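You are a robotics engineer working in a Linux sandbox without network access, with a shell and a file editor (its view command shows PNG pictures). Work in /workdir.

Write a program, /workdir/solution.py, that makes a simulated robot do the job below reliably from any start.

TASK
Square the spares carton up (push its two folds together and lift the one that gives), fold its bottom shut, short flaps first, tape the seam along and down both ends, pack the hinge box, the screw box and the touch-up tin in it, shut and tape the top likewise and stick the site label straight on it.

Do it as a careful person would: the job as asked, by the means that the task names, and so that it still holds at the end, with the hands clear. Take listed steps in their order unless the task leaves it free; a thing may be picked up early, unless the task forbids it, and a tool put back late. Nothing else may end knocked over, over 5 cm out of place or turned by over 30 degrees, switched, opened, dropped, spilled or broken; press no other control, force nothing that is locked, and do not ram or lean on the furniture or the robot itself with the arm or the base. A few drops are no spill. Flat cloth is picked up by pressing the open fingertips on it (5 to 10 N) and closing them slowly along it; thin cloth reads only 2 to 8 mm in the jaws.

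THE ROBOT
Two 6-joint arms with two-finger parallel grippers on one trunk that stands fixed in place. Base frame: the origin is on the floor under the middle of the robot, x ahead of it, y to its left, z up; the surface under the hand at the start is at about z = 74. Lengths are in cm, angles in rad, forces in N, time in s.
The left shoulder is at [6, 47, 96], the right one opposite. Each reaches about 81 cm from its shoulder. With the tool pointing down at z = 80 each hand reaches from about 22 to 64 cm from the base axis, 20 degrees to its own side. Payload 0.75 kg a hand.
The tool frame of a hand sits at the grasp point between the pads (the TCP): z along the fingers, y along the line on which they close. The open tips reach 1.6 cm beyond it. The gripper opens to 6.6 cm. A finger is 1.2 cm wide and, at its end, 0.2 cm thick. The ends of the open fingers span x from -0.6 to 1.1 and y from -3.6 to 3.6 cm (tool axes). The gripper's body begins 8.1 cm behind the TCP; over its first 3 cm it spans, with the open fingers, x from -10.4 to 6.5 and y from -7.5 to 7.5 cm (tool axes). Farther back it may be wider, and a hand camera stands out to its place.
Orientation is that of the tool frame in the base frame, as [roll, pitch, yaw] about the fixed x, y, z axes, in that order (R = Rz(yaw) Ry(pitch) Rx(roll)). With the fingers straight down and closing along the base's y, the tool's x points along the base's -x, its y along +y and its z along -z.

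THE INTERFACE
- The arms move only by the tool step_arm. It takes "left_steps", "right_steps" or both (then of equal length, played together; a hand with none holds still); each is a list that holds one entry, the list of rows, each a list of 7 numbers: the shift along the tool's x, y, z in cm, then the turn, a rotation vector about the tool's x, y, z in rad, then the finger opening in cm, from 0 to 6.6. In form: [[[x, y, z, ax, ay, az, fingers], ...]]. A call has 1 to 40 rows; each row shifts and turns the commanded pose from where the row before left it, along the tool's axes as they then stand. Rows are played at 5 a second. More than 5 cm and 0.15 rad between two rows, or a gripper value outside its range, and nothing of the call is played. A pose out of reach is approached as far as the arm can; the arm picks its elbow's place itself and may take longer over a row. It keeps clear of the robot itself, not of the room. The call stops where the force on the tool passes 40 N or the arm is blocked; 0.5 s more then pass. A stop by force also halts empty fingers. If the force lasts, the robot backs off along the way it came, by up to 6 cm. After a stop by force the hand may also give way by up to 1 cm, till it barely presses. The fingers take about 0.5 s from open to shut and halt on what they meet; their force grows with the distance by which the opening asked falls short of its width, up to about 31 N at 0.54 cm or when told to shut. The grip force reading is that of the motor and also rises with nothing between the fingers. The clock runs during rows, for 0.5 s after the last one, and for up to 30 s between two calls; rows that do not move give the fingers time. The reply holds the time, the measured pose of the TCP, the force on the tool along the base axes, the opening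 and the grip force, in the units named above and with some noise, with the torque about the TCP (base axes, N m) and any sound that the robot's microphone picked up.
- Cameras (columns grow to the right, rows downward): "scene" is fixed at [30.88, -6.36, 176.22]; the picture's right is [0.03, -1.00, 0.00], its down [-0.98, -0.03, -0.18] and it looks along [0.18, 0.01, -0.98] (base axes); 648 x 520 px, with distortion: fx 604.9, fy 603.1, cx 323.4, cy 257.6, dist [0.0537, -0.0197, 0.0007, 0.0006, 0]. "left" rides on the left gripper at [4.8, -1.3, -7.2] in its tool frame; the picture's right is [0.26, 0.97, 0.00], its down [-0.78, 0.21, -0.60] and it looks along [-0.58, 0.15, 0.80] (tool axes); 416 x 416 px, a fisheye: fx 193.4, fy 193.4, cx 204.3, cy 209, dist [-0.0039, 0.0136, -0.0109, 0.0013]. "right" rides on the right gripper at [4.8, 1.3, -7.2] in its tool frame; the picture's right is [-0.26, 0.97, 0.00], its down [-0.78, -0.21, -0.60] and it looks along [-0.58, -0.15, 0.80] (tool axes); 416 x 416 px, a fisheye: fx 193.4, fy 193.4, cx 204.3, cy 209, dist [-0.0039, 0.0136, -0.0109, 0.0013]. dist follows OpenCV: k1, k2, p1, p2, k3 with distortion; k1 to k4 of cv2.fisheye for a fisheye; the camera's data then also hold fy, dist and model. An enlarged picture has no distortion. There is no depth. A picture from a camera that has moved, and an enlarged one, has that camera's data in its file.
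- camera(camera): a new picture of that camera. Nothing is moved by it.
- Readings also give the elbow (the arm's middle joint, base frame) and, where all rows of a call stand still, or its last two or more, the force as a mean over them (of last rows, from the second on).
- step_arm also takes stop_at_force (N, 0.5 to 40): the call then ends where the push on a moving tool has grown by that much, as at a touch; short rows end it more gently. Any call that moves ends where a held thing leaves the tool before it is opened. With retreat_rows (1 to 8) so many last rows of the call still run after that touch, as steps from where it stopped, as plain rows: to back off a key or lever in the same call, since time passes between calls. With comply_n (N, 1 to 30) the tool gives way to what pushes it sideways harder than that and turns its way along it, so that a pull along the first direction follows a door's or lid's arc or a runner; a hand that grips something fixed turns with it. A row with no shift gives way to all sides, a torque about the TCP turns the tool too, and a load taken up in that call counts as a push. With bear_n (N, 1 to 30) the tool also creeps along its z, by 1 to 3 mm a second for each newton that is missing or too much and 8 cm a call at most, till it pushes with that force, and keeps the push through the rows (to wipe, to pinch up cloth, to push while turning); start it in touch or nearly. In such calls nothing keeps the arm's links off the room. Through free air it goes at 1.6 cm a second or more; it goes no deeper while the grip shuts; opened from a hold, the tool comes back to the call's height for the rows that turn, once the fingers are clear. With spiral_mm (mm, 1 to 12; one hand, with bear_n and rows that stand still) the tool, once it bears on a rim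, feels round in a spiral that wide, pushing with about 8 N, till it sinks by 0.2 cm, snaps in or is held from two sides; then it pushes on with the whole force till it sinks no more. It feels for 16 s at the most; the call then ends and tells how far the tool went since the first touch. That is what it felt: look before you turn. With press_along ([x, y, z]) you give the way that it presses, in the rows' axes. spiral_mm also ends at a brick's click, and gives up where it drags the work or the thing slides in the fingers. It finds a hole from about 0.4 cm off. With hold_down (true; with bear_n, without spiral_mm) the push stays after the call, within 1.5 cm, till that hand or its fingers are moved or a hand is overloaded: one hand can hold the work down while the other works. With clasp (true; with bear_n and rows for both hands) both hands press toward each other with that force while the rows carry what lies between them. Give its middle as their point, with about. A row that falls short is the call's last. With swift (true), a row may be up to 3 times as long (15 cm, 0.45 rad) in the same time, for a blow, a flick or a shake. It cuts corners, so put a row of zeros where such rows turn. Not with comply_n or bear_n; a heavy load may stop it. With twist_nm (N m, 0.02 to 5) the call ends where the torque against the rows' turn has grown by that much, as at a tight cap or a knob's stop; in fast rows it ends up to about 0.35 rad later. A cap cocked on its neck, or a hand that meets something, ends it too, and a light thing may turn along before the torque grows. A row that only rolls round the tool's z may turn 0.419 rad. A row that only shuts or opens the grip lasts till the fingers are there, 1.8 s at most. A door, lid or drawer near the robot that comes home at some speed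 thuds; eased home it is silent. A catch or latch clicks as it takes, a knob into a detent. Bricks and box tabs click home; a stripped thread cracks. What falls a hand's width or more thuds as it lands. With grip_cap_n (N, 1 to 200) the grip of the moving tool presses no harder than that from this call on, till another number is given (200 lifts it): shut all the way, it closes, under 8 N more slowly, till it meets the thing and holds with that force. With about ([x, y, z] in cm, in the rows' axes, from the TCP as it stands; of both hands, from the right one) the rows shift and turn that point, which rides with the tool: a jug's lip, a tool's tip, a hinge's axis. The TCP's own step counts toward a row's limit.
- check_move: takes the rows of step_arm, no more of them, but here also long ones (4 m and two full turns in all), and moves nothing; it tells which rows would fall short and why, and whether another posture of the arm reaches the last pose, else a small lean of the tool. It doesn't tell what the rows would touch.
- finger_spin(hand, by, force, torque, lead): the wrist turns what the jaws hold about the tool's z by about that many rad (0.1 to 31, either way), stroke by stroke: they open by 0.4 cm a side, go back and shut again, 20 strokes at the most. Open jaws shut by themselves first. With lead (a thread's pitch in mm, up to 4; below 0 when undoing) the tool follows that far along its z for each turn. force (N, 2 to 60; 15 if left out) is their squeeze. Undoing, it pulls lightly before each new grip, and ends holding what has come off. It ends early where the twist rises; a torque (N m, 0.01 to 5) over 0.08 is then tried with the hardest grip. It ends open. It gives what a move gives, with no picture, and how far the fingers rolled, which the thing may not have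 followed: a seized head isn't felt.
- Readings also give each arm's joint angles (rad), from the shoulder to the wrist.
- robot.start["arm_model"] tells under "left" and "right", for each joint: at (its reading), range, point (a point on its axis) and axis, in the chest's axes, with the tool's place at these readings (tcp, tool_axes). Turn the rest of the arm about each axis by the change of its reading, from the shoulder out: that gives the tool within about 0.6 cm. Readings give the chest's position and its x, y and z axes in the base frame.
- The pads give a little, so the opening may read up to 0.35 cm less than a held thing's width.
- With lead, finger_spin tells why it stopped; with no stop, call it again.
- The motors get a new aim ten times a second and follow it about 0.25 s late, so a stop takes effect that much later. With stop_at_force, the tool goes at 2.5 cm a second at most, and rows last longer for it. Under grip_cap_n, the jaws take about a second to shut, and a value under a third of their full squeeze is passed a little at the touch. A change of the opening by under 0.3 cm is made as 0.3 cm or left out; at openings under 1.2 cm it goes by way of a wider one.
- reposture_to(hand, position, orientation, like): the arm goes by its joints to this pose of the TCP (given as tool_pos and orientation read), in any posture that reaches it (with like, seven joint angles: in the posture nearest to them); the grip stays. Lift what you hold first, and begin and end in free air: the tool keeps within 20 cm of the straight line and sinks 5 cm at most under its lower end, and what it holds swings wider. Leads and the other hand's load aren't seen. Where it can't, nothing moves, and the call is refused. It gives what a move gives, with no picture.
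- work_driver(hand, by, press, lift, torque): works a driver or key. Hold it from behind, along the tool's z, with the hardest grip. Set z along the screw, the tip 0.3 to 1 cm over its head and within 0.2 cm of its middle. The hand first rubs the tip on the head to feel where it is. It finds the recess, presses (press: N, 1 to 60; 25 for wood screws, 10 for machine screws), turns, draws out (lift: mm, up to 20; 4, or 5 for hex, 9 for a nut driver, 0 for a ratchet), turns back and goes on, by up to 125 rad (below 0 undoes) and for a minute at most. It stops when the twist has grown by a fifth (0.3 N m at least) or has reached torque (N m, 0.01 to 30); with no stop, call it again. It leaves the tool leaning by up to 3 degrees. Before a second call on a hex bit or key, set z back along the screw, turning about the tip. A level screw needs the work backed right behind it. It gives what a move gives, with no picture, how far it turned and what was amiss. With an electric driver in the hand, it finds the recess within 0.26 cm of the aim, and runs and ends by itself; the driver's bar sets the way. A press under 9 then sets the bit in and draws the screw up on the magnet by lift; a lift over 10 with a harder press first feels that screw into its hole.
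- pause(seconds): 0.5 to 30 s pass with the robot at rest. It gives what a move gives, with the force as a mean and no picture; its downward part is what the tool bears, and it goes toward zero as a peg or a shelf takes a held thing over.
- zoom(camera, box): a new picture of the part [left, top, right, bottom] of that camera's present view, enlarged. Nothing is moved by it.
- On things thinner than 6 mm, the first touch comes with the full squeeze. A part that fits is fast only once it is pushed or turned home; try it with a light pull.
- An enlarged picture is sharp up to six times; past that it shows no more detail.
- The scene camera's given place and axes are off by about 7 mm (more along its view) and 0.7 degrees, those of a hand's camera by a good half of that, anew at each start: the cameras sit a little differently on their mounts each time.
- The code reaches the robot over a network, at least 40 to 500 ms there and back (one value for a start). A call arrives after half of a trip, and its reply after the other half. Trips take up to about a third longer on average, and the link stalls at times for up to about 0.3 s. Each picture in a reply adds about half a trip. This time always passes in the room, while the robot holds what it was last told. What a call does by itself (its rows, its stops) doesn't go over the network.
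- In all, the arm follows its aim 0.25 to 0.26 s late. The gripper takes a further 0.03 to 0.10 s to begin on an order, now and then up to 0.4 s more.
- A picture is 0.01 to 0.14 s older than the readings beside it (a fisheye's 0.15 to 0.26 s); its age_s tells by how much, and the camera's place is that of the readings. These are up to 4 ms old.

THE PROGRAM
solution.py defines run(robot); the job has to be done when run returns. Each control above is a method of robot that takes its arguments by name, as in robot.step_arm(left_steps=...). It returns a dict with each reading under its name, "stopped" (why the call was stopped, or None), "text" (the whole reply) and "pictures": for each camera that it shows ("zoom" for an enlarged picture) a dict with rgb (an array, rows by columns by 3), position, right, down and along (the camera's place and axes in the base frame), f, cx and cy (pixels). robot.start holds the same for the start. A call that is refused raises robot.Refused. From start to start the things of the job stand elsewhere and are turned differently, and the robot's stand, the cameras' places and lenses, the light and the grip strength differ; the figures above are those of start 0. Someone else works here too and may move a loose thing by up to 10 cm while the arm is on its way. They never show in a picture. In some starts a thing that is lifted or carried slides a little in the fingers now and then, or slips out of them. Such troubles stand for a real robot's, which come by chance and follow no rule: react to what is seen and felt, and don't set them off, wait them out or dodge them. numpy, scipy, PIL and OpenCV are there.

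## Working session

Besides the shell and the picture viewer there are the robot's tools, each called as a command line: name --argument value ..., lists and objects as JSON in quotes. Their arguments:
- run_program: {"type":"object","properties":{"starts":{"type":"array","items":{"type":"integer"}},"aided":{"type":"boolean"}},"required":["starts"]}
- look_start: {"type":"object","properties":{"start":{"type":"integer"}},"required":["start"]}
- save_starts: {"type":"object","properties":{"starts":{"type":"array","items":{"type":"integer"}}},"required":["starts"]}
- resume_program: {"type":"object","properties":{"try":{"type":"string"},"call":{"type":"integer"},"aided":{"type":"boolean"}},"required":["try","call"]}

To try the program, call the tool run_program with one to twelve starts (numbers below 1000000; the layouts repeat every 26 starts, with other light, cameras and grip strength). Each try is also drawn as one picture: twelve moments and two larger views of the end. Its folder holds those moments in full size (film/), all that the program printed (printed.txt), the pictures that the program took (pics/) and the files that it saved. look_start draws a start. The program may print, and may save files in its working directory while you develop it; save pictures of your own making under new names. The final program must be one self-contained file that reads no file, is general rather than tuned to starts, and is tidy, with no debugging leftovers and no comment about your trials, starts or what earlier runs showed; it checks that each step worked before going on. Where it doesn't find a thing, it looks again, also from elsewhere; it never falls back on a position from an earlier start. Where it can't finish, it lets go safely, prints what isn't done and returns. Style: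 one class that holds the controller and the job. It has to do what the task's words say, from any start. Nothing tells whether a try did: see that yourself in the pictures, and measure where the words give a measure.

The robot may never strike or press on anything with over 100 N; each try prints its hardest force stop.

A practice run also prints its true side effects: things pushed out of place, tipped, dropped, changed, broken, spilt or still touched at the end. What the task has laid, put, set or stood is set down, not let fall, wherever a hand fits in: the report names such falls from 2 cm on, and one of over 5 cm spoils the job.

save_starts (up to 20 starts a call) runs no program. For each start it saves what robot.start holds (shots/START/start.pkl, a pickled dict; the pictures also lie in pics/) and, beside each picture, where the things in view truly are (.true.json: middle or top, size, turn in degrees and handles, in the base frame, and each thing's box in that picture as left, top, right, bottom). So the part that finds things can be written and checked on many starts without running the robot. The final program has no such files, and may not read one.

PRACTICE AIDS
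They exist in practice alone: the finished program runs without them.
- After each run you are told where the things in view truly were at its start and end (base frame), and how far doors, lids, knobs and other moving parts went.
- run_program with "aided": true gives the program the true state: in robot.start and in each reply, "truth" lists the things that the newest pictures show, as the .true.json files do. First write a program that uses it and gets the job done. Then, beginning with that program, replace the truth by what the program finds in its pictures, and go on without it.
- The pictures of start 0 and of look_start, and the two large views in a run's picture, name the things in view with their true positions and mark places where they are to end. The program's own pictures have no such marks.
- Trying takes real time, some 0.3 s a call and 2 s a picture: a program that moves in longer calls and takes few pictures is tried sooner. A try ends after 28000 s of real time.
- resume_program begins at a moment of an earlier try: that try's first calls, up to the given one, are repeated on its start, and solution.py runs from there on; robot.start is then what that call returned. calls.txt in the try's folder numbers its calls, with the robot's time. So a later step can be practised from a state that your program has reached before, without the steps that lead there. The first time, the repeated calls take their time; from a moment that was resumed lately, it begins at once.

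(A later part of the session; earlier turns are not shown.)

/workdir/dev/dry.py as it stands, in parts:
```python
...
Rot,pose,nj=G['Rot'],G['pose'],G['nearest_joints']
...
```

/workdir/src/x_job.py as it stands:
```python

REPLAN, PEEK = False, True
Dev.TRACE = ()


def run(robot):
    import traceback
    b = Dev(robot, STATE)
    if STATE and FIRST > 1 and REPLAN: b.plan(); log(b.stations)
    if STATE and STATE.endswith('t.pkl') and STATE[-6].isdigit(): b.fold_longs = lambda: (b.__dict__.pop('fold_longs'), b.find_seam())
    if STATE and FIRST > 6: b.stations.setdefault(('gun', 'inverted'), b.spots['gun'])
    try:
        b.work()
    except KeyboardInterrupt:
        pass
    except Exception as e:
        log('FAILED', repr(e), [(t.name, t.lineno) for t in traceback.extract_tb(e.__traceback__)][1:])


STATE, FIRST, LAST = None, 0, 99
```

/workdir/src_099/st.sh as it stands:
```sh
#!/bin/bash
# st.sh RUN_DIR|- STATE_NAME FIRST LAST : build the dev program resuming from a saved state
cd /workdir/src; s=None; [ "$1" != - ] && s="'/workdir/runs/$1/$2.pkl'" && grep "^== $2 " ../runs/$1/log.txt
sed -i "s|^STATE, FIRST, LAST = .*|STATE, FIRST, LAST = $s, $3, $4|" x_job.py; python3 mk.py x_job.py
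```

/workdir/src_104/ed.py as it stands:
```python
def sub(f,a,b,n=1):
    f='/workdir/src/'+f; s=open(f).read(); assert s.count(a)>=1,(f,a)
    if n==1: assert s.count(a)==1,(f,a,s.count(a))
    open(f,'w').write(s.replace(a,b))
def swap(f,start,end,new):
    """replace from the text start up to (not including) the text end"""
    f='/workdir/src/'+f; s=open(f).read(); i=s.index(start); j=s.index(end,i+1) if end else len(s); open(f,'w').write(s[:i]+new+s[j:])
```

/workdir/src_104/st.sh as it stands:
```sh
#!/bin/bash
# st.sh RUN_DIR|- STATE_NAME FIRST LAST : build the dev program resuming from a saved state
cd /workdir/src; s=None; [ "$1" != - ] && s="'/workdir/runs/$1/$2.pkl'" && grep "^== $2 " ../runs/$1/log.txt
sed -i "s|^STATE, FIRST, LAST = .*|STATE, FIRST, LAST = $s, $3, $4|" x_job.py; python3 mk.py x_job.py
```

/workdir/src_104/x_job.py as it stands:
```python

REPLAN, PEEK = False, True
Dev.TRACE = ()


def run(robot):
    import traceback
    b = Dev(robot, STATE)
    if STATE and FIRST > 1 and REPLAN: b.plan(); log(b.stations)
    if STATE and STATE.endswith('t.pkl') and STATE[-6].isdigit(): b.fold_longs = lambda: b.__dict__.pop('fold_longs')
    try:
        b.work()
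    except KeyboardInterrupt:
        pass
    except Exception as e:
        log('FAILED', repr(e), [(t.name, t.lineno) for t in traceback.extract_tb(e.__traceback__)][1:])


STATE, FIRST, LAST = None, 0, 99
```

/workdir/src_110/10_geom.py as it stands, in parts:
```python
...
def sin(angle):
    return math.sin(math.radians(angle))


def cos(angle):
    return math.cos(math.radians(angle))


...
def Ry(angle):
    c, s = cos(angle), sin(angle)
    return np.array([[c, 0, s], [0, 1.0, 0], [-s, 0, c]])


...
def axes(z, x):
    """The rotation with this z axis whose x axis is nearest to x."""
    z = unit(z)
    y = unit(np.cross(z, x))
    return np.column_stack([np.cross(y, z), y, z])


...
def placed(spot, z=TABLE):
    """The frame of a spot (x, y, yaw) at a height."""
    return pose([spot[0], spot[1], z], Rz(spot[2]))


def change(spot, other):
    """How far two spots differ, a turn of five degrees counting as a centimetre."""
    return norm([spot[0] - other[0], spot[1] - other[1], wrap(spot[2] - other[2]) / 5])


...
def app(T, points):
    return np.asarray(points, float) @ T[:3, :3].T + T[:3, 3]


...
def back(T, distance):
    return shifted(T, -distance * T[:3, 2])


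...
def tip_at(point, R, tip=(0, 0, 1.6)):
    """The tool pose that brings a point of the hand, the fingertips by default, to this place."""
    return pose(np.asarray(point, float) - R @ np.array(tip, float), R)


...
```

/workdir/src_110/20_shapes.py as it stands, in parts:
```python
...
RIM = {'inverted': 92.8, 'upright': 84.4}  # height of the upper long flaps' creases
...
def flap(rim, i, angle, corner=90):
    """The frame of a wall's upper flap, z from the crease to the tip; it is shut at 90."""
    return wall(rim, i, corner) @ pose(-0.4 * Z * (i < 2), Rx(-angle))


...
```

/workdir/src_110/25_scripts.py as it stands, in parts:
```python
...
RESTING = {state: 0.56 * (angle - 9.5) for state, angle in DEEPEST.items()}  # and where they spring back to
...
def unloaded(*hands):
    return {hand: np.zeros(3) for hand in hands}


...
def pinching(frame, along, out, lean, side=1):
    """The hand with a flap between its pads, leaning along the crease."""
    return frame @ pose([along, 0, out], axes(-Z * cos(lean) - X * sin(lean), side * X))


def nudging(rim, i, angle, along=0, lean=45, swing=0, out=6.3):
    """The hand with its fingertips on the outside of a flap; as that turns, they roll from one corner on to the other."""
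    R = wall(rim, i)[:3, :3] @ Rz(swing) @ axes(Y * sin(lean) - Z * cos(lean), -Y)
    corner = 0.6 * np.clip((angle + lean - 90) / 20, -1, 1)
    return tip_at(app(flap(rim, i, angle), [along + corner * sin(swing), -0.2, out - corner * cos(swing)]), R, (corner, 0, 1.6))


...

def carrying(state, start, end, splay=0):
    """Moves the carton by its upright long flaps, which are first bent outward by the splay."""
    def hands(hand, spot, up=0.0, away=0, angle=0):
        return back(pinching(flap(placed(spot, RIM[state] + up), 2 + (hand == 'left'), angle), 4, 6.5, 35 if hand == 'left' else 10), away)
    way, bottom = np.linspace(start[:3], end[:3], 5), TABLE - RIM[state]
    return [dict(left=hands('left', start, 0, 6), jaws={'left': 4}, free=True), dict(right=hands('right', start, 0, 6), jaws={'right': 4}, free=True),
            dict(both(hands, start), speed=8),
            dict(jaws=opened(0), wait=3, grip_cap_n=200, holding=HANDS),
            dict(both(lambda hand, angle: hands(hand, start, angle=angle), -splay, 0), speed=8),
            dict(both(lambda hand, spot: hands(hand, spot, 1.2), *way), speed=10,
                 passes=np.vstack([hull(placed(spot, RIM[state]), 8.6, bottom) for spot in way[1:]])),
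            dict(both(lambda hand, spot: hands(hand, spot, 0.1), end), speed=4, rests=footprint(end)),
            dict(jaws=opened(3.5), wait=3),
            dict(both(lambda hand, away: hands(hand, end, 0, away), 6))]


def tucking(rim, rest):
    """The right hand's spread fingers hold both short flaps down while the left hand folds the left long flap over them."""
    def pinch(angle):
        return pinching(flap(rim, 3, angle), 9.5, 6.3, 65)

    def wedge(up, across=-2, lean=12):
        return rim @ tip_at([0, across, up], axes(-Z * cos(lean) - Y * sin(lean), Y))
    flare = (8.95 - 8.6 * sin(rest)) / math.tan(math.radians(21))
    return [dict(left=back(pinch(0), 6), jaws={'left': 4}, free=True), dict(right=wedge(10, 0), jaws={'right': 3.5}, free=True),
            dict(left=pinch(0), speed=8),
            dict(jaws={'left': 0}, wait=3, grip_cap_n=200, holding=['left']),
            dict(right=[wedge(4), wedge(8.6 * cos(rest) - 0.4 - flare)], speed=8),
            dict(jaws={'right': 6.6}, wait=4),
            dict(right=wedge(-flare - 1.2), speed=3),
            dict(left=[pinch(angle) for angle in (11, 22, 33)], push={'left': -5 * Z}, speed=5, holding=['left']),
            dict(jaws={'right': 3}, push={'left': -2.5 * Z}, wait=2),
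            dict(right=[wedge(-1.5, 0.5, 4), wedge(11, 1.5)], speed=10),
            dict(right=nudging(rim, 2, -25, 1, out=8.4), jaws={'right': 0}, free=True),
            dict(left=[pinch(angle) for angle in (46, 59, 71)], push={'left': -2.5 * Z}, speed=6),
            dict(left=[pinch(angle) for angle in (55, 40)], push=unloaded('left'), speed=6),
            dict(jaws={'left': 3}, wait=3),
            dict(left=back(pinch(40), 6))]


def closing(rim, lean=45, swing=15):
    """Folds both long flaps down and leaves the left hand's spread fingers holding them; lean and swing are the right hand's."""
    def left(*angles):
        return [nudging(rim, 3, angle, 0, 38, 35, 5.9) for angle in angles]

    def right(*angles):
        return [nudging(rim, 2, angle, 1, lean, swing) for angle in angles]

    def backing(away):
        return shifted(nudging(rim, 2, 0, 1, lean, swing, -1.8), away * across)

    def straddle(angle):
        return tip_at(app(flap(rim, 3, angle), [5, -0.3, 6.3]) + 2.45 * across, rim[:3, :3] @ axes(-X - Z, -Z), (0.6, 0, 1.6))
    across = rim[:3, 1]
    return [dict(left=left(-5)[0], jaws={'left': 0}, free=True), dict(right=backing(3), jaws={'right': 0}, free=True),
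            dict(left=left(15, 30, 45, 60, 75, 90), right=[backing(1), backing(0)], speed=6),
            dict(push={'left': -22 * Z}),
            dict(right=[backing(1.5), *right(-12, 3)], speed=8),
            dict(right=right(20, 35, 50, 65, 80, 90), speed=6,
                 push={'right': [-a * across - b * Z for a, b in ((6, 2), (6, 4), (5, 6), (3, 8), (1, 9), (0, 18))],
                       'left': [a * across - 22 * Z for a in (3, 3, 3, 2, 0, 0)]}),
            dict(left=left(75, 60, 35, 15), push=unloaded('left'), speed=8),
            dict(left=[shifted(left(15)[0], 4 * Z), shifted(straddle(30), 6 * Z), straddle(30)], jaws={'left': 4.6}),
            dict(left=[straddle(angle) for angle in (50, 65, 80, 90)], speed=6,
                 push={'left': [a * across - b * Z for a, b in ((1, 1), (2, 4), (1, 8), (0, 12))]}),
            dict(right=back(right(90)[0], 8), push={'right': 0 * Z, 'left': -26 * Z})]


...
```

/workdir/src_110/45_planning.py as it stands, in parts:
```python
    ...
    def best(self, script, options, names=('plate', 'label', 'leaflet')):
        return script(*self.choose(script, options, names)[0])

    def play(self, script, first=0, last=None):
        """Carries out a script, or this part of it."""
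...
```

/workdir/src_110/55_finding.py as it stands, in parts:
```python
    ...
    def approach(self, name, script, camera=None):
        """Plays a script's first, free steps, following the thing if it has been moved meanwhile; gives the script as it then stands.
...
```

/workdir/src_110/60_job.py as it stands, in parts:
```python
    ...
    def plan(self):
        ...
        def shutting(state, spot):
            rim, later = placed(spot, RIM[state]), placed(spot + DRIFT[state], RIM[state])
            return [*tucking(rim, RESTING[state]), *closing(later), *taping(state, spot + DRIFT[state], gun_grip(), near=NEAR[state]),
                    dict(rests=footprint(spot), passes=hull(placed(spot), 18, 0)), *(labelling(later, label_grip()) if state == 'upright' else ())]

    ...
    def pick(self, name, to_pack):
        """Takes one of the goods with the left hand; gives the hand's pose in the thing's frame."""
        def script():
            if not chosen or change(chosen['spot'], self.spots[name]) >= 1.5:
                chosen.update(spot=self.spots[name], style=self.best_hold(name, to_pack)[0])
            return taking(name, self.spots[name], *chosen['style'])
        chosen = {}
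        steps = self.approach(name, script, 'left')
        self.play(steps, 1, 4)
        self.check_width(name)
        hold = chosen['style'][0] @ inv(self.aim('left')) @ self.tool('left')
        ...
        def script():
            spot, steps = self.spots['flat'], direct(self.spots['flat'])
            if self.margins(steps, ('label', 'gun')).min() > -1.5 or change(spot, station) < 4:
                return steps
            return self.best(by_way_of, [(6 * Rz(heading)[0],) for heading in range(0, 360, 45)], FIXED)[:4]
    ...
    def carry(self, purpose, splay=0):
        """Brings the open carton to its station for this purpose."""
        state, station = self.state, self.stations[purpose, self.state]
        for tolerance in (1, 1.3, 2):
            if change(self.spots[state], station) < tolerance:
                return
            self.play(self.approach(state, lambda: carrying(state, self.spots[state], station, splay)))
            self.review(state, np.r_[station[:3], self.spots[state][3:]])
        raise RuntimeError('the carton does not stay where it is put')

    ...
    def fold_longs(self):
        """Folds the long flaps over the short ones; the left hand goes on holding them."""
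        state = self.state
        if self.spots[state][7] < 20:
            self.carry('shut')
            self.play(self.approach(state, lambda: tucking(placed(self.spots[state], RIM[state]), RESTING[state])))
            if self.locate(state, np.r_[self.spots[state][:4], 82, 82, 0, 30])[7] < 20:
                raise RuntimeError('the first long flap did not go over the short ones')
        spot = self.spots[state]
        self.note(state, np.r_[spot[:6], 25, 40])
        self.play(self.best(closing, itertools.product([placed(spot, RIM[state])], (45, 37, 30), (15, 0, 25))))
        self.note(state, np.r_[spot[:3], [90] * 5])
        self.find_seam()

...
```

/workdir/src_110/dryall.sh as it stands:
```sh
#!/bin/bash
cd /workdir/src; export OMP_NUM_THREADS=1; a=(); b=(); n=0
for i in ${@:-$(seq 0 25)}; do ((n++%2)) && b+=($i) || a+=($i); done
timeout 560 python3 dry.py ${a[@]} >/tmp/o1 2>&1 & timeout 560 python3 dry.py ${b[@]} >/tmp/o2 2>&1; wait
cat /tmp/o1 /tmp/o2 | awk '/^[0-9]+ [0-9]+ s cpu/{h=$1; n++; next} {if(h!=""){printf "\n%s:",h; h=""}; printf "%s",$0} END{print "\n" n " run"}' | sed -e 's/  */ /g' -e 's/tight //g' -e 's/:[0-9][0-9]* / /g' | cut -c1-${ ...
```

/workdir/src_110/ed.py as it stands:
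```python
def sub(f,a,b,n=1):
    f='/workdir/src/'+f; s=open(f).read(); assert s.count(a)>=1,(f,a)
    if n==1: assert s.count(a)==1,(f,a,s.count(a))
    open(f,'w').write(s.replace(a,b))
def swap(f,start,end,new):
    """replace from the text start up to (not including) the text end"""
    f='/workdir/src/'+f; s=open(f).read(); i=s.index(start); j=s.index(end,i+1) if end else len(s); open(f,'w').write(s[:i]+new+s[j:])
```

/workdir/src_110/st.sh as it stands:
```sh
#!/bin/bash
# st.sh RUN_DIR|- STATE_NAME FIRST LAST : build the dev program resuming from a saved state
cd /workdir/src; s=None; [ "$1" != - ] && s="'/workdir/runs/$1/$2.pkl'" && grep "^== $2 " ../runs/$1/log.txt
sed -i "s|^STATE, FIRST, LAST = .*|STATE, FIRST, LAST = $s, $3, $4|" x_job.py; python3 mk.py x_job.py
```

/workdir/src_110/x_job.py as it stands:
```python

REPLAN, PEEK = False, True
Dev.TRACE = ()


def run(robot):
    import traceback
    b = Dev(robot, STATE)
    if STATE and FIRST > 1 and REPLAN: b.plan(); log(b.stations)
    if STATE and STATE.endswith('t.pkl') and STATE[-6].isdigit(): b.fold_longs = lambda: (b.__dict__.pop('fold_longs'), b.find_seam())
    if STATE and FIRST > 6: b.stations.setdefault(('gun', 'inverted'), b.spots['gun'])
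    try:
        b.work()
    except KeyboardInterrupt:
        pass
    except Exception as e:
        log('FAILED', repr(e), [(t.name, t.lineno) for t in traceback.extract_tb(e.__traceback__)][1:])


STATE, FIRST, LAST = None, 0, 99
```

```bash
cd /workdir/src; cat > /tmp/e.py <<'EOF'
from ed import *
swap('25_scripts.py','def tucking(rim, rest):','def closing(','''def tucking(rim):
    """The right hand holds both short flaps down, one with a fingertip and one with the other finger's back, while the left folds a long flap over them."""
    def pinch(angle):
        return pinching(flap(rim, 3, angle), 9.5, 6.3, 65)

    def pressing(angle, up=0, across=-2, lean=12):
        point = app(flap(pose(), 0, angle), [across, -0.2, 7]) + up * Z
        return rim @ tip_at(point, Ry(-24) @ axes(-Z * cos(lean) - Y * sin(lean), Y), (0, 3.3, 1.6))
    return [dict(left=back(pinch(0), 6), jaws={'left': 4}, free=True), dict(right=pressing(60, 8, 0), jaws={'right': 6.6}, free=True),
            dict(left=pinch(0), speed=8),
            dict(jaws={'left': 0}, wait=3, grip_cap_n=200, holding=['left']),
            dict(right=[pressing(angle) for angle in (55, 70, 85, 97)], speed=6),
            dict(left=[pinch(angle) for angle in (11, 22, 33)], push={'left': -5 * Z, 'right': -4 * Z}, speed=5, holding=['left']),
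            dict(right=pressing(80), push={'left': -2.5 * Z, 'right': 0 * Z}, speed=5),
            dict(right=[pressing(80, 1, 0.5, 4), pressing(80, 11, 1.5)], speed=10),
            dict(right=nudging(rim, 2, -25, 1, out=8.4), jaws={'right': 0}, free=True),
            dict(left=[pinch(angle) for angle in (46, 59, 71)], push={'left': -2.5 * Z}, speed=6),
            dict(left=[pinch(angle) for angle in (55, 40)], push=unloaded('left'), speed=6),
            dict(jaws={'left': 3}, wait=3),
            dict(left=back(pinch(40), 6))]


''')
sub('60_job.py','tucking(rim, RESTING[state])','tucking(rim)')
sub('60_job.py','tucking(placed(self.spots[state], RIM[state]), RESTING[state])','tucking(placed(self.spots[state], RIM[state]))')
EOF
PYTHONPATH=. python3 /tmp/e.py; cat dry.py; sed -n 1,235p dev_overlay.py
```

```text
"""Whole job on a stand-in robot with perception stubbed: python3 dry.py LAYOUTS (uses ../solution.py dev build)."""
import sys,os,pickle,time,traceback,numpy as np
sys.path.insert(0,'/workdir/src'); import fake
LAY=pickle.load(open('/workdir/layouts.pkl','rb'))
src=compile(open('/workdir/solution.py').read(),'solution.py','exec')
for i in map(int,sys.argv[1:]):
    os.makedirs(f'/tmp/dry/{i}',exist_ok=True); os.chdir(f'/tmp/dry/{i}')
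    if os.path.exists('log.txt'): os.remove('log.txt')
    G={'__name__':'solution'}; exec(src,G); Dev=G['Dev']; G['STIFFNESS']=G['STIFFNESS']*1e4; G['TRAIL_UP']=G['TRAIL_UP']*0; G['TRAIL_DOWN']=G['TRAIL_DOWN']*0
    class Dry(Dev):
        def survey(s):
            sp,(f,l)=LAY[i]
            f=20.7 if i in (16,19) else 35.7 if i in (12,13,24) else 30.7 if i in (0,20,25) else 25.7
            if i==1: l=48
            s.edges=(f,l)
            for n,v in sp.items(): s.note(n,v)
            s.withdraw()
        def check_grip(s): pass
        def look(s,c): return {'camera':c}
        def seam(s,*a): return (0,0,0)
        def find(s,n,*a,**k): s.note(n,s.spots[n]); return True
        def seek(s,n,*a,**k): return (1 if n==s.state else 0), s.spots[n]
        def call(s,name,**k):
            r=Dev.call(s,name,**k); s.heard+=['rip','snap']; return r
        def width(s,h):
            if s.jaw[h]>0: return s.jaw[h]
            f=sys._getframe(1)
            if f.f_code.co_name=='check_width': return G['GOODS'][f.f_locals['name']][1]
            return 2.2 if f.f_code.co_name=='take_gun' or s.load[h]['weight'] else 0.25
        def confirm(s,*a): pass
        def taped(s,*a): return True
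        def shows(s,*a): return 0
        def label_error(s,*a): return np.zeros(3)
    if os.path.exists('/workdir/src/dry_extra.py'): exec(open('/workdir/src/dry_extra.py').read())
    G['Dev']=Dry; G['STATE'],G['FIRST'],G['LAST'],G['PEEK']=None,0,99,False; G['print']=lambda *a,**k: print(*a,**k) if k else None
    f=fake.Fake(G,pickle.load(open(f'/workdir/shots/{i}/start.pkl','rb'))); t=time.time()
    G['run'](f)
    bad=[l.strip()[:230] for l in open('log.txt') if l.startswith(('FAILED','TROUBLE','  tight'))]
    bad=list(dict.fromkeys(bad))
    print(i,round(f.t),'s cpu',round(time.time()-t),*['\n    '+x for x in bad],flush=True)

# ================================================================ development overlay
import os, pickle, sys, time
np.set_printoptions(precision=2, suppress=True, linewidth=220)


def log(*a):
    with open('log.txt', 'a') as f:
        print(*a, file=f)


class Dev(Packer):
    TRACE = ()
    share = []

    def __init__(self, robot, state=None):
        self.calls, self.things, self.stage = 0, {}, ''
        if state:
            self.robot = robot
            self.__dict__.update(pickle.load(open(state, 'rb'))); self.errors['known'] = np.zeros(6); self.heard = []
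            self.load = {h: NO_LOAD if not len(l['balls']) else l if l['weight'] else LABEL_LOAD for h, l in self.load.items()}
            self.__dict__.setdefault('planned', {}); self.__dict__.setdefault('rest', dict.fromkeys(HANDS, REST)); self.obstacles.update(STAND)
            self.latest = []; self.__dict__.setdefault('random', np.random.default_rng(0)); self.__dict__.setdefault('possible', ()); self.__dict__.setdefault('in_hand', None); self.__dict__.setdefault('state', [n for n in CARTON if n in self.spots][-1])
        else:
            super().__init__(robot)
            self.truths(robot.start)
        self.number = -1

    def save(self, name):
        d = {k: v for k, v in self.__dict__.items() if k not in ('robot', 'script', 'latest')}
        d['now'] = {k: v for k, v in self.now.items() if k != 'pictures'}
        pickle.dump(d, open(name + '.pkl', 'wb'))
        log(f'== {name} call {self.calls} t {self.now["time"]:.0f}')

    def truths(self, r):
        for t in r.get('truth', []):
            self.things[t['name'].replace('spares carton ', '')] = dict(t, call=self.calls)

    def where(self):
        f, out = sys._getframe(2), []
        while f:
            if f.f_code.co_name not in ('call', 'move', 'travel', 'grip', 'relax', 'where', 'run', 'look', 'looks', '<listcomp>', 'wrapped', 'play', 'approach', 'withdraw', '<module>', '<lambda>') and 'solution' in f.f_code.co_filename:
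                out.append(f'{f.f_code.co_name}:{f.f_lineno}')
            f = f.f_back
        return out[0] if out else ''

    def call(self, name, **k):
        self.calls += 1
        r = super().call(name, **k)
        self.truths(r)
        if name in ('camera', 'zoom'):
            for cam, p in r['pictures'].items():
                os.makedirs('dump', exist_ok=True)
                pickle.dump(dict(pic=p, src=k['camera'], now={a: v for a, v in self.now.items() if a != 'pictures'}, things=self.things, errors=self.errors,
                                 grey=self.grey, spots=self.spots, where=self.where(), calls=self.calls), open(f'dump/{self.calls:04d}_{k["camera"]}.pkl', 'wb'))
        else:
            extra = [l for l in r['text'].split('\n') if l and not l.startswith(('left_', 'right_', 'time', 'chest', 'left joints', 'right joints', 'stops so far'))]
            if extra:
                log('  NOTE', self.calls, ' | '.join(extra)[:230])
        return r

    def play(self, script, first=0, last=None):
        w = self.why(script)
        if w and w != self.__dict__.get('script'): log('  tight', self.where(), w)
        self.script = w
        super().play(script, first, last)

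    def report(self, e):
        import traceback
        log('TROUBLE', e, [(t.name, t.lineno) for t in traceback.extract_tb(e.__traceback__) if t.name not in ('attempt', 'move', 'play')])
        self.call('camera', camera='scene'); self.angles()
        self.mishaps = self.__dict__.get('mishaps', []) + [(self.number, str(e)[:30])]
        if self.mishaps.count(self.mishaps[-1]) > 2: log('FAILED repeatedly'); raise KeyboardInterrupt

    def confirm(self, colour, points, complaint):
        maps, weights = self.overhead(self.latest, np.array([points]), [colour])
        log('  confirm', colour, ''.join('-' if w < .3 else str(min(9, int(m * 10))) for m, w in zip(maps[colour][0], weights.sum(axis=0)[0])))
        super().confirm(colour, points, complaint)

    def seam(self, view, rim):
        r = super().seam(view, rim); log('  seam', view['camera'], np.round(r, 2)); return r

    def label_error(self, name, place, views):
        self.share = []
        try: e = super().label_error(name, place, views)
        finally: log('  label shares', np.round([s[name] for s in self.share], 2))
        t, c = self.things.get('site label'), self.things.get('inside')
        log('  label', name, e.round(1), 'true yaw', t and c and round(wrap(t['yaw'] + 90 - c['yaw'], 180), 1))
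        return e

    def attempt(self, step, check, hands=HANDS, tries=5):
        name = '_'.join([step.func.__name__, step.args[0].split()[0]]) if hasattr(step, 'func') else step.__name__
        if hands != HANDS:
            self.save(f'{self.number}t')
            return super().attempt(step, check, hands, tries)
        self.number += 1
        if self.number < FIRST: return
        if self.number >= LAST: raise KeyboardInterrupt
        import resource; log(f'#### {self.number} {name} t={self.now["time"]:.0f} cpu={time.process_time():.0f} mem={resource.getrusage(resource.RUSAGE_SELF).ru_maxrss // 1024}')
        try: super().attempt(step, check, hands, tries)
        except Exception as e:
            self.report(e); log('FAILED', name); raise
        self.angles(); self.save(str(self.number + 1))
        if name == 'plan': log(self.edges, self.stations)
        if name == 'put_gun_back' and PEEK: self.peek(self.state)

    def why(b, script, lim=0.6):
        out = {}
        def put(k, v):
            if v < lim: out[k] = min(out.get(k, 9), round(float(v), 1))
        post, _, _ = b.trace(script)
        for h in HANDS:
            q = None; jaw = b.jaw[h]; load = b.load[h]
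            for n, st in enumerate(script):
                jaw = st.get('jaws', {}).get(h, jaw); ps = st.get(h, [])
                for T in [ps] if isinstance(ps, np.ndarray) else ps:
                    load = st.get('load', load); T = inv(footing(h, b.errors[h])) @ T
                    if st.get('free') or q is None:
                        q = post[n] if st.get('free') else b.q[h]; sg = np.sign(q[4])
                    q, r = ik_near(h, T, q); put(f'{h[0]}{n}reach', r + .3); put(f'{h[0]}{n}strength', strength(h, q, load['weight'])); m = q - b.errors[h][:6]; d = np.minimum(m - LIMITS[:, 0], LIMITS[:, 1] - m)
                    put(f'{h[0]}{n}j{d.argmin()+1}', 25 * d.min()); put(f'{h[0]}{n}sing', 4.3 * min(sg * q[4], sg * m[4]))
                    B = b.balls(h, q, jaw, load)
                    for o in FIXED:
                        if o in b.obstacles and not (o == 'gun' and any('load' in s and s['load']['weight'] > 3 for s in script)) and not (o == 'label' and any(s.get('load') is LABEL_LOAD for s in script)): g = gaps(B, b.obstacles[o]); put(f'{h[0]}{n}{o}#{g.argmin()}', g.min() + lim)
        for n, st in enumerate(script):
            if 'passes' in st:
                for o in (*FIXED, *GOODS):
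                    if o in b.obstacles: put(f'c{n}{o}', gap(np.column_stack([st['passes'], 0 * st['passes'][:, 0] + st.get('sway', 0)]), b.obstacles[o]) + lim)
            if 'rests' in st: put(f'rest{n}', st['rests'][:, 0].min() - b.edges[0] + 3.5 + lim)
        return ' '.join(f'{k}={v if k[-1] in "hg" or k[-2] == "j" else round(v - lim, 1)}' for k, v in out.items())

    def move(self, left=None, right=None, **k):
        try:
            super().move(left, right, **k)
        finally:
            out = [f'[{self.calls}] {self.where()}']
            for h, g in zip(HANDS, (left, right)):
                if g is not None or h in (k.get('jaws') or {}) or h in (k.get('push') or {}):
                    M = self.tool(h)
                    out.append(f"{h[0].upper()} p{M[:3, 3].round(1)} e{(M[:3, 3] - self.aim(h)[:3, 3]).round(1)} F{np.round(self.now[h + '_force'])} w{self.width(h)}")
            if self.load['right']['weight'] > 3 and right is not None:
                st = 'upright' if 'upright' in self.spots else 'inverted'; K = inv(placed(self.spots[st], RIM[st]))
                G = K @ self.tool('right') @ inv(self.grip_on_gun)
                out.append(f"roller {app(G, ROLLER).round(1)} aim {app(K @ self.aim('right') @ inv(self.grip_on_gun), ROLLER).round(1)} s{math.degrees(math.atan2(-G[2, 0], -G[0, 0])):.0f}")
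            log(*out)
            with open('fric.txt', 'a') as f:
                for h, g in zip(HANDS, (left, right)):
                    if g is not None:
                        m = self.motors(h); print(h[0], self.where().split(':')[0], self.calls, round(norm(self.push[h]), 1), self.load[h]['weight'], k.get('speed', 18), *m.round(3), *self.trail[h].round(2), *(1000 * (m - ik_near(h, self.sent[h], m)[0])).round(1), file=f)
        if self.where().split(':')[0] in self.TRACE:
            if self.load['right']['weight'] > 3: right is not None and self.true_roller()
            else: self.call('camera', camera='scene'); self.angles()

    def true_spot(self, name):
        T = self.things
        if name in RIM and 'inside' in T:
            t = T['inside']; f = 'bottom' if name == 'inverted' else 'top'
            return np.array([*t['top'][:2], self.spots[name][2] + wrap(t['yaw'] - self.spots[name][2], 180), T['left wall']['now']]
                            + [T.get(f'{w} {f} flap', {}).get('now', np.nan) for w in ('left', 'right', 'front', 'back')])
        k, dy = {'flat': ('spares carton', 90), 'lying': ('spares carton', 90), 'hinge box': ('hinge box', 0), 'screw box': ('screw box', 90), 'tin': ('touch-up tin', 0),
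                 'gun': ('red tape gun', 0), 'label': ('site label', 90)}.get(name, (None, 0))
        if k in T:
            return np.array([*T[k]['centre'][:2], wrap(T[k]['yaw'] + dy)] + ([T['left wall']['now']] if name == 'lying' else []), float)

    def fit(self, views, spots, reaches, calibrate=False):
        r = super().fit(views, spots, reaches, calibrate)
        if not isinstance(self.share, list): self.share = []
        self.share.append(r[1])
        return r

    def find(self, name, views, *a, **k):
        self.share = []
        ok = super().find(name, views, *a, **k); t = self.true_spot(name)
        log(f'  find {name} {"" if ok else "FAILED"} share {np.round([s[name] for s in self.share], 2)} {self.spots[name].round(1)} true {None if t is None else t.round(1)}')
        return ok

    def identify(self):
        self.share = []
        state = super().identify(); t = self.true_spot(state)
        log('  identify', state, [(k, round(v, 2)) for s in self.share for k, v in s.items()], self.spots[state].round(1), 'true', None if t is None else t.round(1))
        return state

    def stage_(self, name, *a):
        log(f'#### {name} {a} t={self.now["time"]:.0f} cpu={time.process_time():.0f}')
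        getattr(self, name)(*a)
        self.angles(); self.save('_'.join([name, *[x.split()[0] for x in a if isinstance(x, str)]]))

    def snap(self, size=56):
        p = self.robot.start['pictures']['scene'] if 'scene0' not in self.__dict__ else self.scene0
        t = self.things['inside']['top']
        d = np.array([t[0], t[1], 86]) - p['position']; z = d @ p['along']
        u, v, r = p['cx'] + p['f'] * (d @ p['right']) / z, p['cy'] + p['f'] * (d @ p['down']) / z, size / 2 * p['f'] / z
        self.call('zoom', camera='scene', box=[int(b) for b in (max(0, u - r * 1.24), max(0, v - r), min(647, u + r * 1.24), min(519, v + r))])
        self.angles()

    def angles(self):
        ab = lambda n: ''.join(w[0] for w in n.split())
        new = {n: t for n, t in self.things.items() if t['call'] == self.calls}
        s = ' '.join(f"{ab(n)}={t['now']:.0f}" for n, t in sorted(new.items(), key=lambda x: x[0].split()[::-1]) if 'now' in t)
        for n, t in new.items():
            if n in ('spares carton', 'inside'):
                s += f" | {n[:6]} {t.get('centre', t.get('top'))} y{t.get('yaw')} t{t.get('tilt')}"
        log('       T', s)


    def check_grip(self):
        self.share = []
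        super().check_grip(); G = inv(self.grip_on_gun @ inv(gun_grip()))
        log('  slip', np.round([s['slip'] for s in self.share], 2), 'roller', app(G, ROLLER) - ROLLER, 'swing', round(math.degrees(math.atan2(G[0, 2], G[0, 0])), 1))
        if 'red tape gun' in self.things: self.gun_truth()

    def tape_script(self):
        s = super().tape_script(); log('  style', s.keywords); return s

    def lay_tape(self, script, number, aside):
        c, h = self.calls, len(self.heard); r = super().lay_tape(script, number, aside)
        if 'rolls' in script()[number] or self.heard[h:]: log('  cell', number, (self.calls - c - 1) // 2, r, round(self.prised()), *self.heard[h:])
        return r

    def gun_truth(self):
        g = self.things['red tape gun']; G = inv(self.tool('right') @ inv(self.grip_on_gun))
        a, h = app(G, np.add(g['centre'], [.45, .45, 0])), app(G, np.add(g['handles'][0], [.45, .45, 0]))
        log(f"  gun in hand (age {self.calls - g['call']}): centre {(a - [0, 0, 2.9]).round(1)} handle {(h - [-9.3, -1.7, 2.9]).round(1)} pivot {math.degrees(math.atan2((h - a)[2], (a - h)[0])):.1f}")

    def true_roller(self):
        self.call('camera', camera='scene'); g = self.things['red tape gun']; t = self.true_spot(self.state)
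        c, h = np.array(g['centre']), np.array(g['handles'][0]); x = unit(c - h); z = (self.tool('right') @ inv(self.grip_on_gun))[:3, 2]
        R = axes(z - x * (z @ x), x) @ Rz(-math.degrees(math.atan2(1.7, 9.3))); G = inv(placed(t, RIM[self.state])) @ pose(c, R)
        log(f"     TRUE roller {app(G, ROLLER - [0, 0, 2.9]).round(1)} s{math.degrees(math.atan2(-G[2, 0], -G[0, 0])):.0f} carton {t[:4]} age {self.calls - g['call']}")

    def peek(self, state):
        K = placed(self.spots[state], RIM[state])
        for hand, T in (('left', pose(app(K, [23, -3, 6]), Rz(-35) @ DOWN)), ('right', pose(app(K, [-23, 3, 5]), Ry(-35) @ Rz(150) @ DOWN))):
            try: self.travel(hand, T, 6.6); self.look(hand); self.withdraw(hand)
            except RuntimeError as e: log('peek', e)
```

```bash
cd /workdir/src; cat > /tmp/e.py <<'EOF'
from ed import *
sub('25_scripts.py','''def carrying(state, start, end, splay=0):
    """Moves the carton by its upright long flaps, which are first bent outward by the splay."""
    def hands(hand, spot, up=0.0, away=0, angle=0):
        return back(pinching(flap(placed(spot, RIM[state] + up), 2 + (hand == 'left'), angle), 4, 6.5, 35 if hand == 'left' else 10), away)
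''','''def carrying(state, start, end, splay=0, lean=35):
    """Moves the carton by its upright long flaps, which are first bent outward by the splay. Leaning more, the left hand reaches farther."""
    def hands(hand, spot, up=0.0, away=0, angle=0):
        return back(pinching(flap(placed(spot, RIM[state] + up), 2 + (hand == 'left'), angle), 4, 6.5, lean if hand == 'left' else 10), away)
''')
sub('60_job.py','''        state, station = self.state, self.stations[purpose, self.state]
        for tolerance in (1, 1.3, 2):
            if change(self.spots[state], station) < tolerance:
                return
            self.play(self.approach(state, lambda: carrying(state, self.spots[state], station, splay)))
''','''        def script():
            return self.best(functools.partial(carrying, state, self.spots[state], station, splay), zip((35, 45, 55)))
        state, station = self.state, self.stations[purpose, self.state]
        for tolerance in (1, 1.3, 2):
            if change(self.spots[state], station) < tolerance:
                return
            self.play(self.approach(state, script))
''')
EOF
PYTHONPATH=. python3 /tmp/e.py; ./st.sh - - 0 99; cd ..; grep -n "tight\|TROUBLE" runs/110_start136/log.txt | tail -8; cd src; ./dryall.sh
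```

```text
133:  tight carry:1908 l5reach=0.4
134:TROUBLE the work is out of reach [('fold_shorts', 1914), ('carry', 1908), ('approach', 1620)]
143:  tight carry:1908 l5reach=0.5
144:TROUBLE the work is out of reach [('fold_shorts', 1914), ('carry', 1908), ('approach', 1620)]
153:TROUBLE the work is out of reach [('fold_shorts', 1914), ('carry', 1908), ('approach', 1620)]

26 run
```

```bash
cd /workdir/src; sed -i "s/^Dev.TRACE = ()/Dev.TRACE = ('fold_longs',)/" x_job.py; ./st.sh 110_start141 13 13 14
```

```text
== 13 call 407 t 837
```

resume_program --try "110_start141" --call 407 --aided true

```text
start 141: the program ran to its end; ended at 1028 s after 116 calls; force stops 0; side effects: site tape gun is still touched; picture: runs/111_start141/film.png
truly, at the start (base frame, cm): hinge box middle [43.4, 10.5, 75.8], turned 118.0 degrees; spares carton inside top [39.7, -15.2, 82.8], turned -102.0 degrees; screw box middle [31.7, 4.6, 75.9], turned 148.0 degrees; touch-up tin middle [32.2, 16.3, 76.0], turned 82.0 degrees; site label middle [62.6, 4.6, 81.5], turned -55.0 degrees; spares carton left bottom flap middle [36.0, -10.9, 74.9], turned to 0.0 degrees (shut 90.0, open 0.0); spares carton front bottom flap middle [34.8, -14.2, 74.2], turned to 0.0 degrees (shut 90.0, open 0.0); spares carton back bottom flap middle [31.3, -30.8, 75.2], turned to 0.0 degrees (shut 90.0, open 0.0); spares carton left wall middle [44.7, -12.7, 74.9], turned to 2.0 degrees (shut 90.0, open 0.0); spares carton back wall middle [40.5, -32.8, 75.2], turned to 178.0 degrees (shut 90.0, open 0.0); spares carton left top flap middle [53.5, -14.6, 74.9], turned to 0.0 degrees (shut 90.0, open 0.0); spares carton front top flap middle [53.2, -18.1, 74.2], turned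 to 0.0 degrees (shut 90.0, open 0.0); label feeder middle [64.7, 6.1, 77.7], turned -55.0 degrees; spares carton back top flap middle [49.7, -34.7, 75.2], turned to 0.0 degrees (shut 90.0, open 0.0)
truly, at the end (base frame, cm): spares carton middle [31.5, -21.6, 79.2], turned 139.0 degrees; site label middle [62.6, 4.6, 81.5], turned -55.0 degrees; red tape gun middle [20.7, -0.8, 107.2], turned -45.0 degrees; spares carton back top flap middle [39.5, -11.2, 84.3], turned to 90.3 degrees (shut 90.0, open 0.0); spares carton right top flap middle [31.0, -9.5, 83.9], turned to 90.0 degrees (shut 90.0, open 0.0); spares carton back wall middle [42.3, -8.0, 79.2], turned to 92.2 degrees (shut 90.0, open 0.0); spares carton front top flap middle [34.3, -18.3, 84.3], turned to 90.2 degrees (shut 90.0, open 0.0); spares carton right wall middle [27.7, -6.8, 79.2], turned to 87.8 degrees (shut 90.0, open 0.0); spares carton left top flap middle [42.8, -20.0, 83.9], turned to 90.0 degrees (shut 90.0, open 0.0); spares carton left wall middle [46.2, -22.7, 79.2], turned to 87.8 degrees (shut 90.0, open 0.0); label feeder middle [64.7, 6.1, 77.7], turned -55.0 degrees; carton leaflet middle [70.5, -26.5, 87.3], turned -92.0 degrees
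truly, parts that move: spares carton left bottom flap turns from 90 (shut) to 0 (open) degrees: 0 at the start, -16.6 to 136.9 on the way, 89.7 at the end; spares carton front bottom flap turns from 90 (shut) to 0 (open) degrees: 0 at the start, -3.3 to 90.3 on the way, 90 at the end; spares carton back bottom flap turns from 90 (shut) to 0 (open) degrees: 0 at the start, -1.3 to 90.3 on the way, 90 at the end; spares carton left wall turns from 90 (shut) to 0 (open) degrees: 2 at the start, 2 to 135 on the way, 87.8 at the end; spares carton back wall turns from 90 (shut) to 0 (open) degrees: 178 at the start, 45 to 178 on the way, 92.2 at the end; spares carton left top flap turns from 90 (shut) to 0 (open) degrees: 0 at the start, 0 to 129.8 on the way, 90 at the end; spares carton front top flap turns from 90 (shut) to 0 (open) degrees: 0 at the start, -2.2 to 90.3 on the way, 90.2 at the end; spares carton back top flap turns from 90 (shut) to 0 (open) degrees: 0 at the start, -1.3 to 90.3 on the way, 90.3 at the end
```

```bash
cd /workdir; grep -n "" runs/111_start141/log.txt | sed -n 20,85p | cut -c1-210
```

```text
20:[431] fold_longs:1925 L p[35.8 -1.5 90.5] e[-0.2  0.1 -0.2] F[-2.  4.  1.] w4.05
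21:       T bbf=90 fbf=90 rbf=90 btf=0 ftf=-0 ltf=68 rtf=67 bw=92 lw=88 rw=88 | inside [37.0, -14.8, 74.8] y139.0 tNone | spares [31.3, -21.3, 79.2] y139.0 t90
22:[433] fold_longs:1925 L p[35.8 -1.6 90.4] e[-0.2  0.  -0.3] F[-4.  5.  1.] w0.25
23:       T bbf=90 fbf=90 rbf=90 btf=1 ftf=-0 ltf=68 rtf=67 bw=92 lw=88 rw=88 | inside [37.0, -14.8, 74.8] y139.0 tNone | spares [31.3, -21.3, 79.2] y139.0 t90
24:[435] fold_longs:1925 R p[ 36.4 -11.4  83.6] e[-1.   0.7  0.2] F[-3.  3.  6.] w6.52
25:       T bbf=90 fbf=90 lbf=90 rbf=90 btf=0 ftf=-0 ltf=91 rtf=99 bw=92 rw=88 | inside [37.1, -14.8, 74.8] y139.0 tNone | spares [31.5, -21.4, 79.2] y139.0 t90
26:[437] fold_longs:1925 L p[33.8 -4.  89.5] e[ 0.1  0.2 -0.1] F[-1.  7.  7.] w0.26 R p[ 36.4 -11.5  83.2] e[-1.   0.6 -0.2] F[-2.  3.  4.] w6.57
27:       T bbf=90 fbf=90 lbf=90 rbf=90 btf=31 ftf=-0 ltf=94 rtf=102 bw=92 rw=88 | inside [37.2, -14.9, 74.8] y139.0 tNone | spares [31.5, -21.4, 79.2] y139.0 t90
28:[439] fold_longs:1925 L p[33.8 -4.1 89.5] e[ 0.1  0.1 -0.2] F[-2.  5.  6.] w0.25 R p[ 37.2 -12.1  85.8] e[-0.1 -0.1  0.3] F[ 1.  1. -4.] w6.6
29:       T bbf=90 fbf=90 lbf=90 rbf=90 btf=31 ftf=-0 ltf=82 rtf=88 bw=92 rw=88 | inside [37.2, -14.9, 74.8] y139.0 tNone | spares [31.5, -21.5, 79.2] y139.0 t90
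30:[441] fold_longs:1925 R p[ 34.8 -14.9  96.5] e[-0.2 -0.2 -0. ] F[ 4.  4. -2.] w6.6
31:       T bbf=90 fbf=90 rbf=90 btf=31 ftf=-0 ltf=82 rtf=88 bw=92 lw=88 rw=88 | inside [37.2, -14.9, 74.8] y139.0 tNone | spares [31.5, -21.5, 79.2] y139.0 t90
32:[443] fold_longs:1925 R p[ 28.5 -26.   92.9] e[-0.3 -0.2 -0.2] F[ 1. -2.  2.] w0.0
33:       T bbf=90 fbf=90 rbf=90 btf=31 ftf=-0 ltf=82 rtf=88 bw=92 lw=88 rw=88 | inside [37.2, -14.9, 74.8] y139.0 tNone | spares [31.5, -21.5, 79.2] y139.0 t90
34:[445] fold_longs:1925 L p[32.1 -6.1 86.4] e[ 0.  0. -0.] F[-0.  4.  6.] w0.25
35:       T bbf=90 fbf=90 lbf=90 rbf=90 btf=69 ftf=-0 ltf=88 rtf=89 bw=92 rw=88 | inside [37.2, -14.9, 74.8] y139.0 tNone | spares [31.5, -21.5, 79.2] y139.0 t90
36:[447] fold_longs:1925 L p[33.3 -4.6 89.1] e[-0.1  0.  -0.2] F[ 1. -7. -0.] w0.25
37:       T bbf=90 fbf=90 rbf=90 btf=39 ftf=-0 ltf=84 rtf=89 bw=92 lw=88 rw=88 | inside [37.1, -15.0, 74.8] y139.0 tNone | spares [31.5, -21.6, 79.2] y139.0 t90
38:[449] fold_longs:1925 L p[33.3 -4.7 89.3] e[-0.1  0.   0. ] F[ 2. -6. -3.] w3.05
39:       T bbf=90 fbf=90 rbf=90 btf=32 ftf=-0 ltf=82 rtf=88 bw=92 lw=88 rw=88 | inside [37.1, -15.0, 74.8] y139.0 tNone | spares [31.5, -21.6, 79.2] y139.0 t90
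40:[451] fold_longs:1925 L p[28.1 -2.3 91.3] e[-0.1 -0.   0.1] F[ 1. -6. -4.] w3.05
41:       T bbf=90 fbf=90 rbf=90 btf=32 ftf=-0 ltf=82 rtf=88 bw=92 lw=88 rw=88 | inside [37.1, -15.0, 74.8] y139.0 tNone | spares [31.5, -21.6, 79.2] y139.0 t90
42:  find upright  share [0.89] [ 37.4 -14.5 140.   92.6  82.   82.4  -0.1  29.9] true [ 37.1 -15.  139.   87.9  82.4  88.4  -0.4  32.4]
43:[456] fold_longs:1930 L p[43.7 -6.  91.3] e[-0.2  0.  -0.3] F[-7.  8. -0.] w0.0
44:       T bbf=90 fbf=90 lbf=90 rbf=90 btf=32 ftf=-0 ltf=82 rtf=88 bw=92 lw=88 rw=88 | inside [37.1, -15.0, 74.8] y139.0 tNone | spares [31.5, -21.6, 79.2] y139.0 t90
45:[458] fold_longs:1930 R p[ 29.9 -25.5  84.1] e[0.1 0.1 0.2] F[0. 1. 3.] w0.0
46:       T bbf=90 fbf=90 lbf=90 rbf=90 btf=32 ftf=-0 ltf=82 rtf=88 bw=92 lw=88 rw=88 | inside [37.1, -15.0, 74.8] y139.0 tNone | spares [31.5, -21.6, 79.2] y139.0 t90
47:[460] fold_longs:1930 L p[ 40.1 -11.3  87.2] e[ 0.8 -0.   1. ] F[1. 1. 8.] w0.0 R p[ 31.8 -23.4  83.9] e[ 0.1 -0.1 -0. ] F[-2. -2.  3.] w0.0
48:       T fbf=90 lbf=90 rbf=90 btf=78 ftf=-0 ltf=89 rtf=90 bw=92 lw=88 rw=88 | inside [37.1, -15.0, 74.8] y139.0 tNone | spares [31.5, -21.6, 79.2] y139.0 t90
49:[462] fold_longs:1930 L p[ 39.9 -11.1  86.1] e[ 0.5  0.1 -0.1] F[ 4. -6. 22.] w0.0
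50:       T fbf=90 lbf=90 rbf=90 btf=90 ftf=-0 ltf=90 rtf=90 bw=92 lw=88 rw=88 | spares [31.5, -21.5, 79.2] y139.0 t90
51:[464] fold_longs:1930 R p[ 32.  -23.   92.1] e[ 0.  -0.   0.1] F[-3. -3.  0.] w0.0
52:       T fbf=90 lbf=90 rbf=90 btf=90 ftf=0 ltf=90 rtf=90 bw=92 lw=88 rw=88 | spares [31.5, -21.5, 79.2] y139.0 t90
53:[466] fold_longs:1930 L p[ 39.9 -11.1  86.1] e[ 0.6  0.1 -0.1] F[ 3. -4. 20.] w0.0 R p[ 36.  -18.3  86.4] e[-0.1 -0.1  0.3] F[-10. -11.  27.] w0.0
54:       T fbf=90 rbf=90 btf=90 ftf=90 ltf=90 rtf=90 bw=92 lw=88 rw=88 | spares [31.5, -21.5, 79.2] y139.0 t90
55:[468] fold_longs:1930 L p[42.8 -7.6 91.8] e[0.3 0.2 0.3] F[  8. -10.  -1.] w0.0
56:       T bbf=90 fbf=90 lbf=90 rbf=90 btf=53 ftf=90 ltf=90 rtf=90 bw=92 lw=88 rw=88 | inside [37.1, -14.9, 74.8] y140.0 tNone | spares [31.5, -21.5, 79.2] y140.0 t90
57:[470] fold_longs:1930 L p[35.2 -8.3 91.6] e[0. 0. 0.] F[ 1. -1.  2.] w4.56
58:       T fbf=90 lbf=90 rbf=90 btf=53 ftf=90 ltf=90 rtf=90 bw=92 lw=88 rw=88 | inside [37.1, -14.9, 74.8] y140.0 tNone | spares [31.5, -21.5, 79.2] y140.0 t90
59:[472] fold_longs:1930 L p[ 33.1 -10.7  86.1] e[ 0.1  0.2 -0.1] F[-3.  6. 14.] w4.56
60:       T fbf=90 rbf=90 btf=90 ftf=90 ltf=90 rtf=90 bw=92 lw=88 rw=88 | spares [31.5, -21.5, 79.2] y140.0 t90
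61:[474] fold_longs:1930 L p[ 33.1 -10.8  86.1] e[ 0.1  0.1 -0.1] F[-2.  7. 25.] w4.56 R p[ 33.5 -23.3  91.8] e[-0.2  0.1 -0. ] F[ 4.  3. -2.] w0.0
62:       T fbf=90 rbf=90 btf=90 ftf=90 ltf=90 rtf=90 bw=92 lw=88 rw=88 | spares [31.5, -21.5, 79.2] y139.0 t90
63:[476] inspect:1884 R p[ 39.  -21.2 109.1] e[ 0.   0.1 -0. ] F[-5. -3. -3.] w6.6
64:  find upright  share [0.96] [ 37.4 -14.4 139.9  91.   90.   90.   90.   90. ] true [ 37.1 -14.9 140.   87.9  90.   90.   90.3  90.3]
65:  confirm lit card 9999
66:  confirm lit card 9999
67:  seam right [ 1.25 -0.12  0.25]
68:  seam scene [3.51 0.   0.  ]
69:== 13t call 479 t 938
70:[480] tape:2035 L p[ 33.1 -10.8  86.1] e[ 0.1  0.1 -0.1] F[-1.  5. 24.] w4.56
71:[481] take_gun:1973 R p[ 52.9 -58.1  85.8] e[ 0.   0.3 -0.5] F[ 0. -0.  2.] w5.5
72:[482] take_gun:1973 R p[ 53.  -58.5  82.3] e[ 0.1 -0.   0. ] F[1. 0. 2.] w5.5
73:  find gun  share [0.84] [ 56.9 -56.6   0. ] true [ 56.  -56.9   0. ]
74:[484] take_gun:1974 R p[ 53.4 -58.3  82.4] e[-0.1  0.1  0.1] F[-6.  1.  1.] w5.5
75:[485] take_gun:1974 R p[ 53.5 -58.3  76.3] e[ 0.1  0.1 -0. ] F[-1.  0.  5.] w5.5
76:[486] take_gun:1974 R p[ 53.6 -58.3  76.3] e[ 0.1  0.  -0. ] F[-0. -1.  9.] w2.18
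77:[487] take_gun:1980 R p[ 46.3 -57.   87. ] e[ 0.1 -0.   0.1] F[ 6. -5. -9.] w2.18 roller [-48.9  17.   -0.4] aim [-48.7  17.   -0.6] s-0
78:  slip [0.51 0.51 0.52 0.51 0.24 0.1 ] roller [-0.03  0.   -0.43] swing 1.6
79:  gun in hand (age 0): centre [-0.3 -0.2 -0.1] handle [-0.3 -0.2 -0.3] pivot -1.4
80:  style {'heel': 0, 'near': 27, 'far': (155, 4)}
81:[490] tape:2037 R p[ 41.  -34.1 121.4] e[-0.1  0.2 -0.5] F[ 6.  2. -1.] w2.18 roller [-1.4  3.3 42.6] aim [-1.7  3.5 43.6] s-172
82:[492] tape:2037 R p[ 60.3 -34.3  89. ] e[-0.3 -0.1 -0.8] F[-5.  1.  0.] w2.18 roller [-15.8   0.4  -5.7] aim [-16.   0.  -5.] s133
83:  slip [0.7  0.68 0.73 0.75 0.4  0.15] roller [ 0.11  0.   -0.37] swing 2.1
84:  gun in hand (age 0): centre [ 0.4 -0.2  0.2] handle [ 0.3 -0.2 -0.1] pivot -1.5
85:  style {'heel': 0, 'near': 27, 'far': (155, 4)}
```

```bash
cd /workdir/src; cat > /tmp/e.py <<'EOF'
from ed import *
sub('25_scripts.py','''            dict(right=[pressing(angle) for angle in (55, 70, 85, 97)], speed=6),
            dict(left=[pinch(angle) for angle in (11, 22, 33)], push={'left': -5 * Z, 'right': -4 * Z}, speed=5, holding=['left']),
''','''            dict(right=[pressing(angle) for angle in (55, 70, 85, 98)], push={'right': np.outer((0, 1, 2, 3), -rim[:3, 0] - 1.5 * Z)}, speed=6),
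            dict(left=[pinch(angle) for angle in (11, 22, 33)], push={'left': -5 * Z}, speed=5, holding=['left']),
''')
EOF
PYTHONPATH=. python3 /tmp/e.py; ./st.sh 110_start136 5 5 7
```

```text
== 5 call 144 t 328
```

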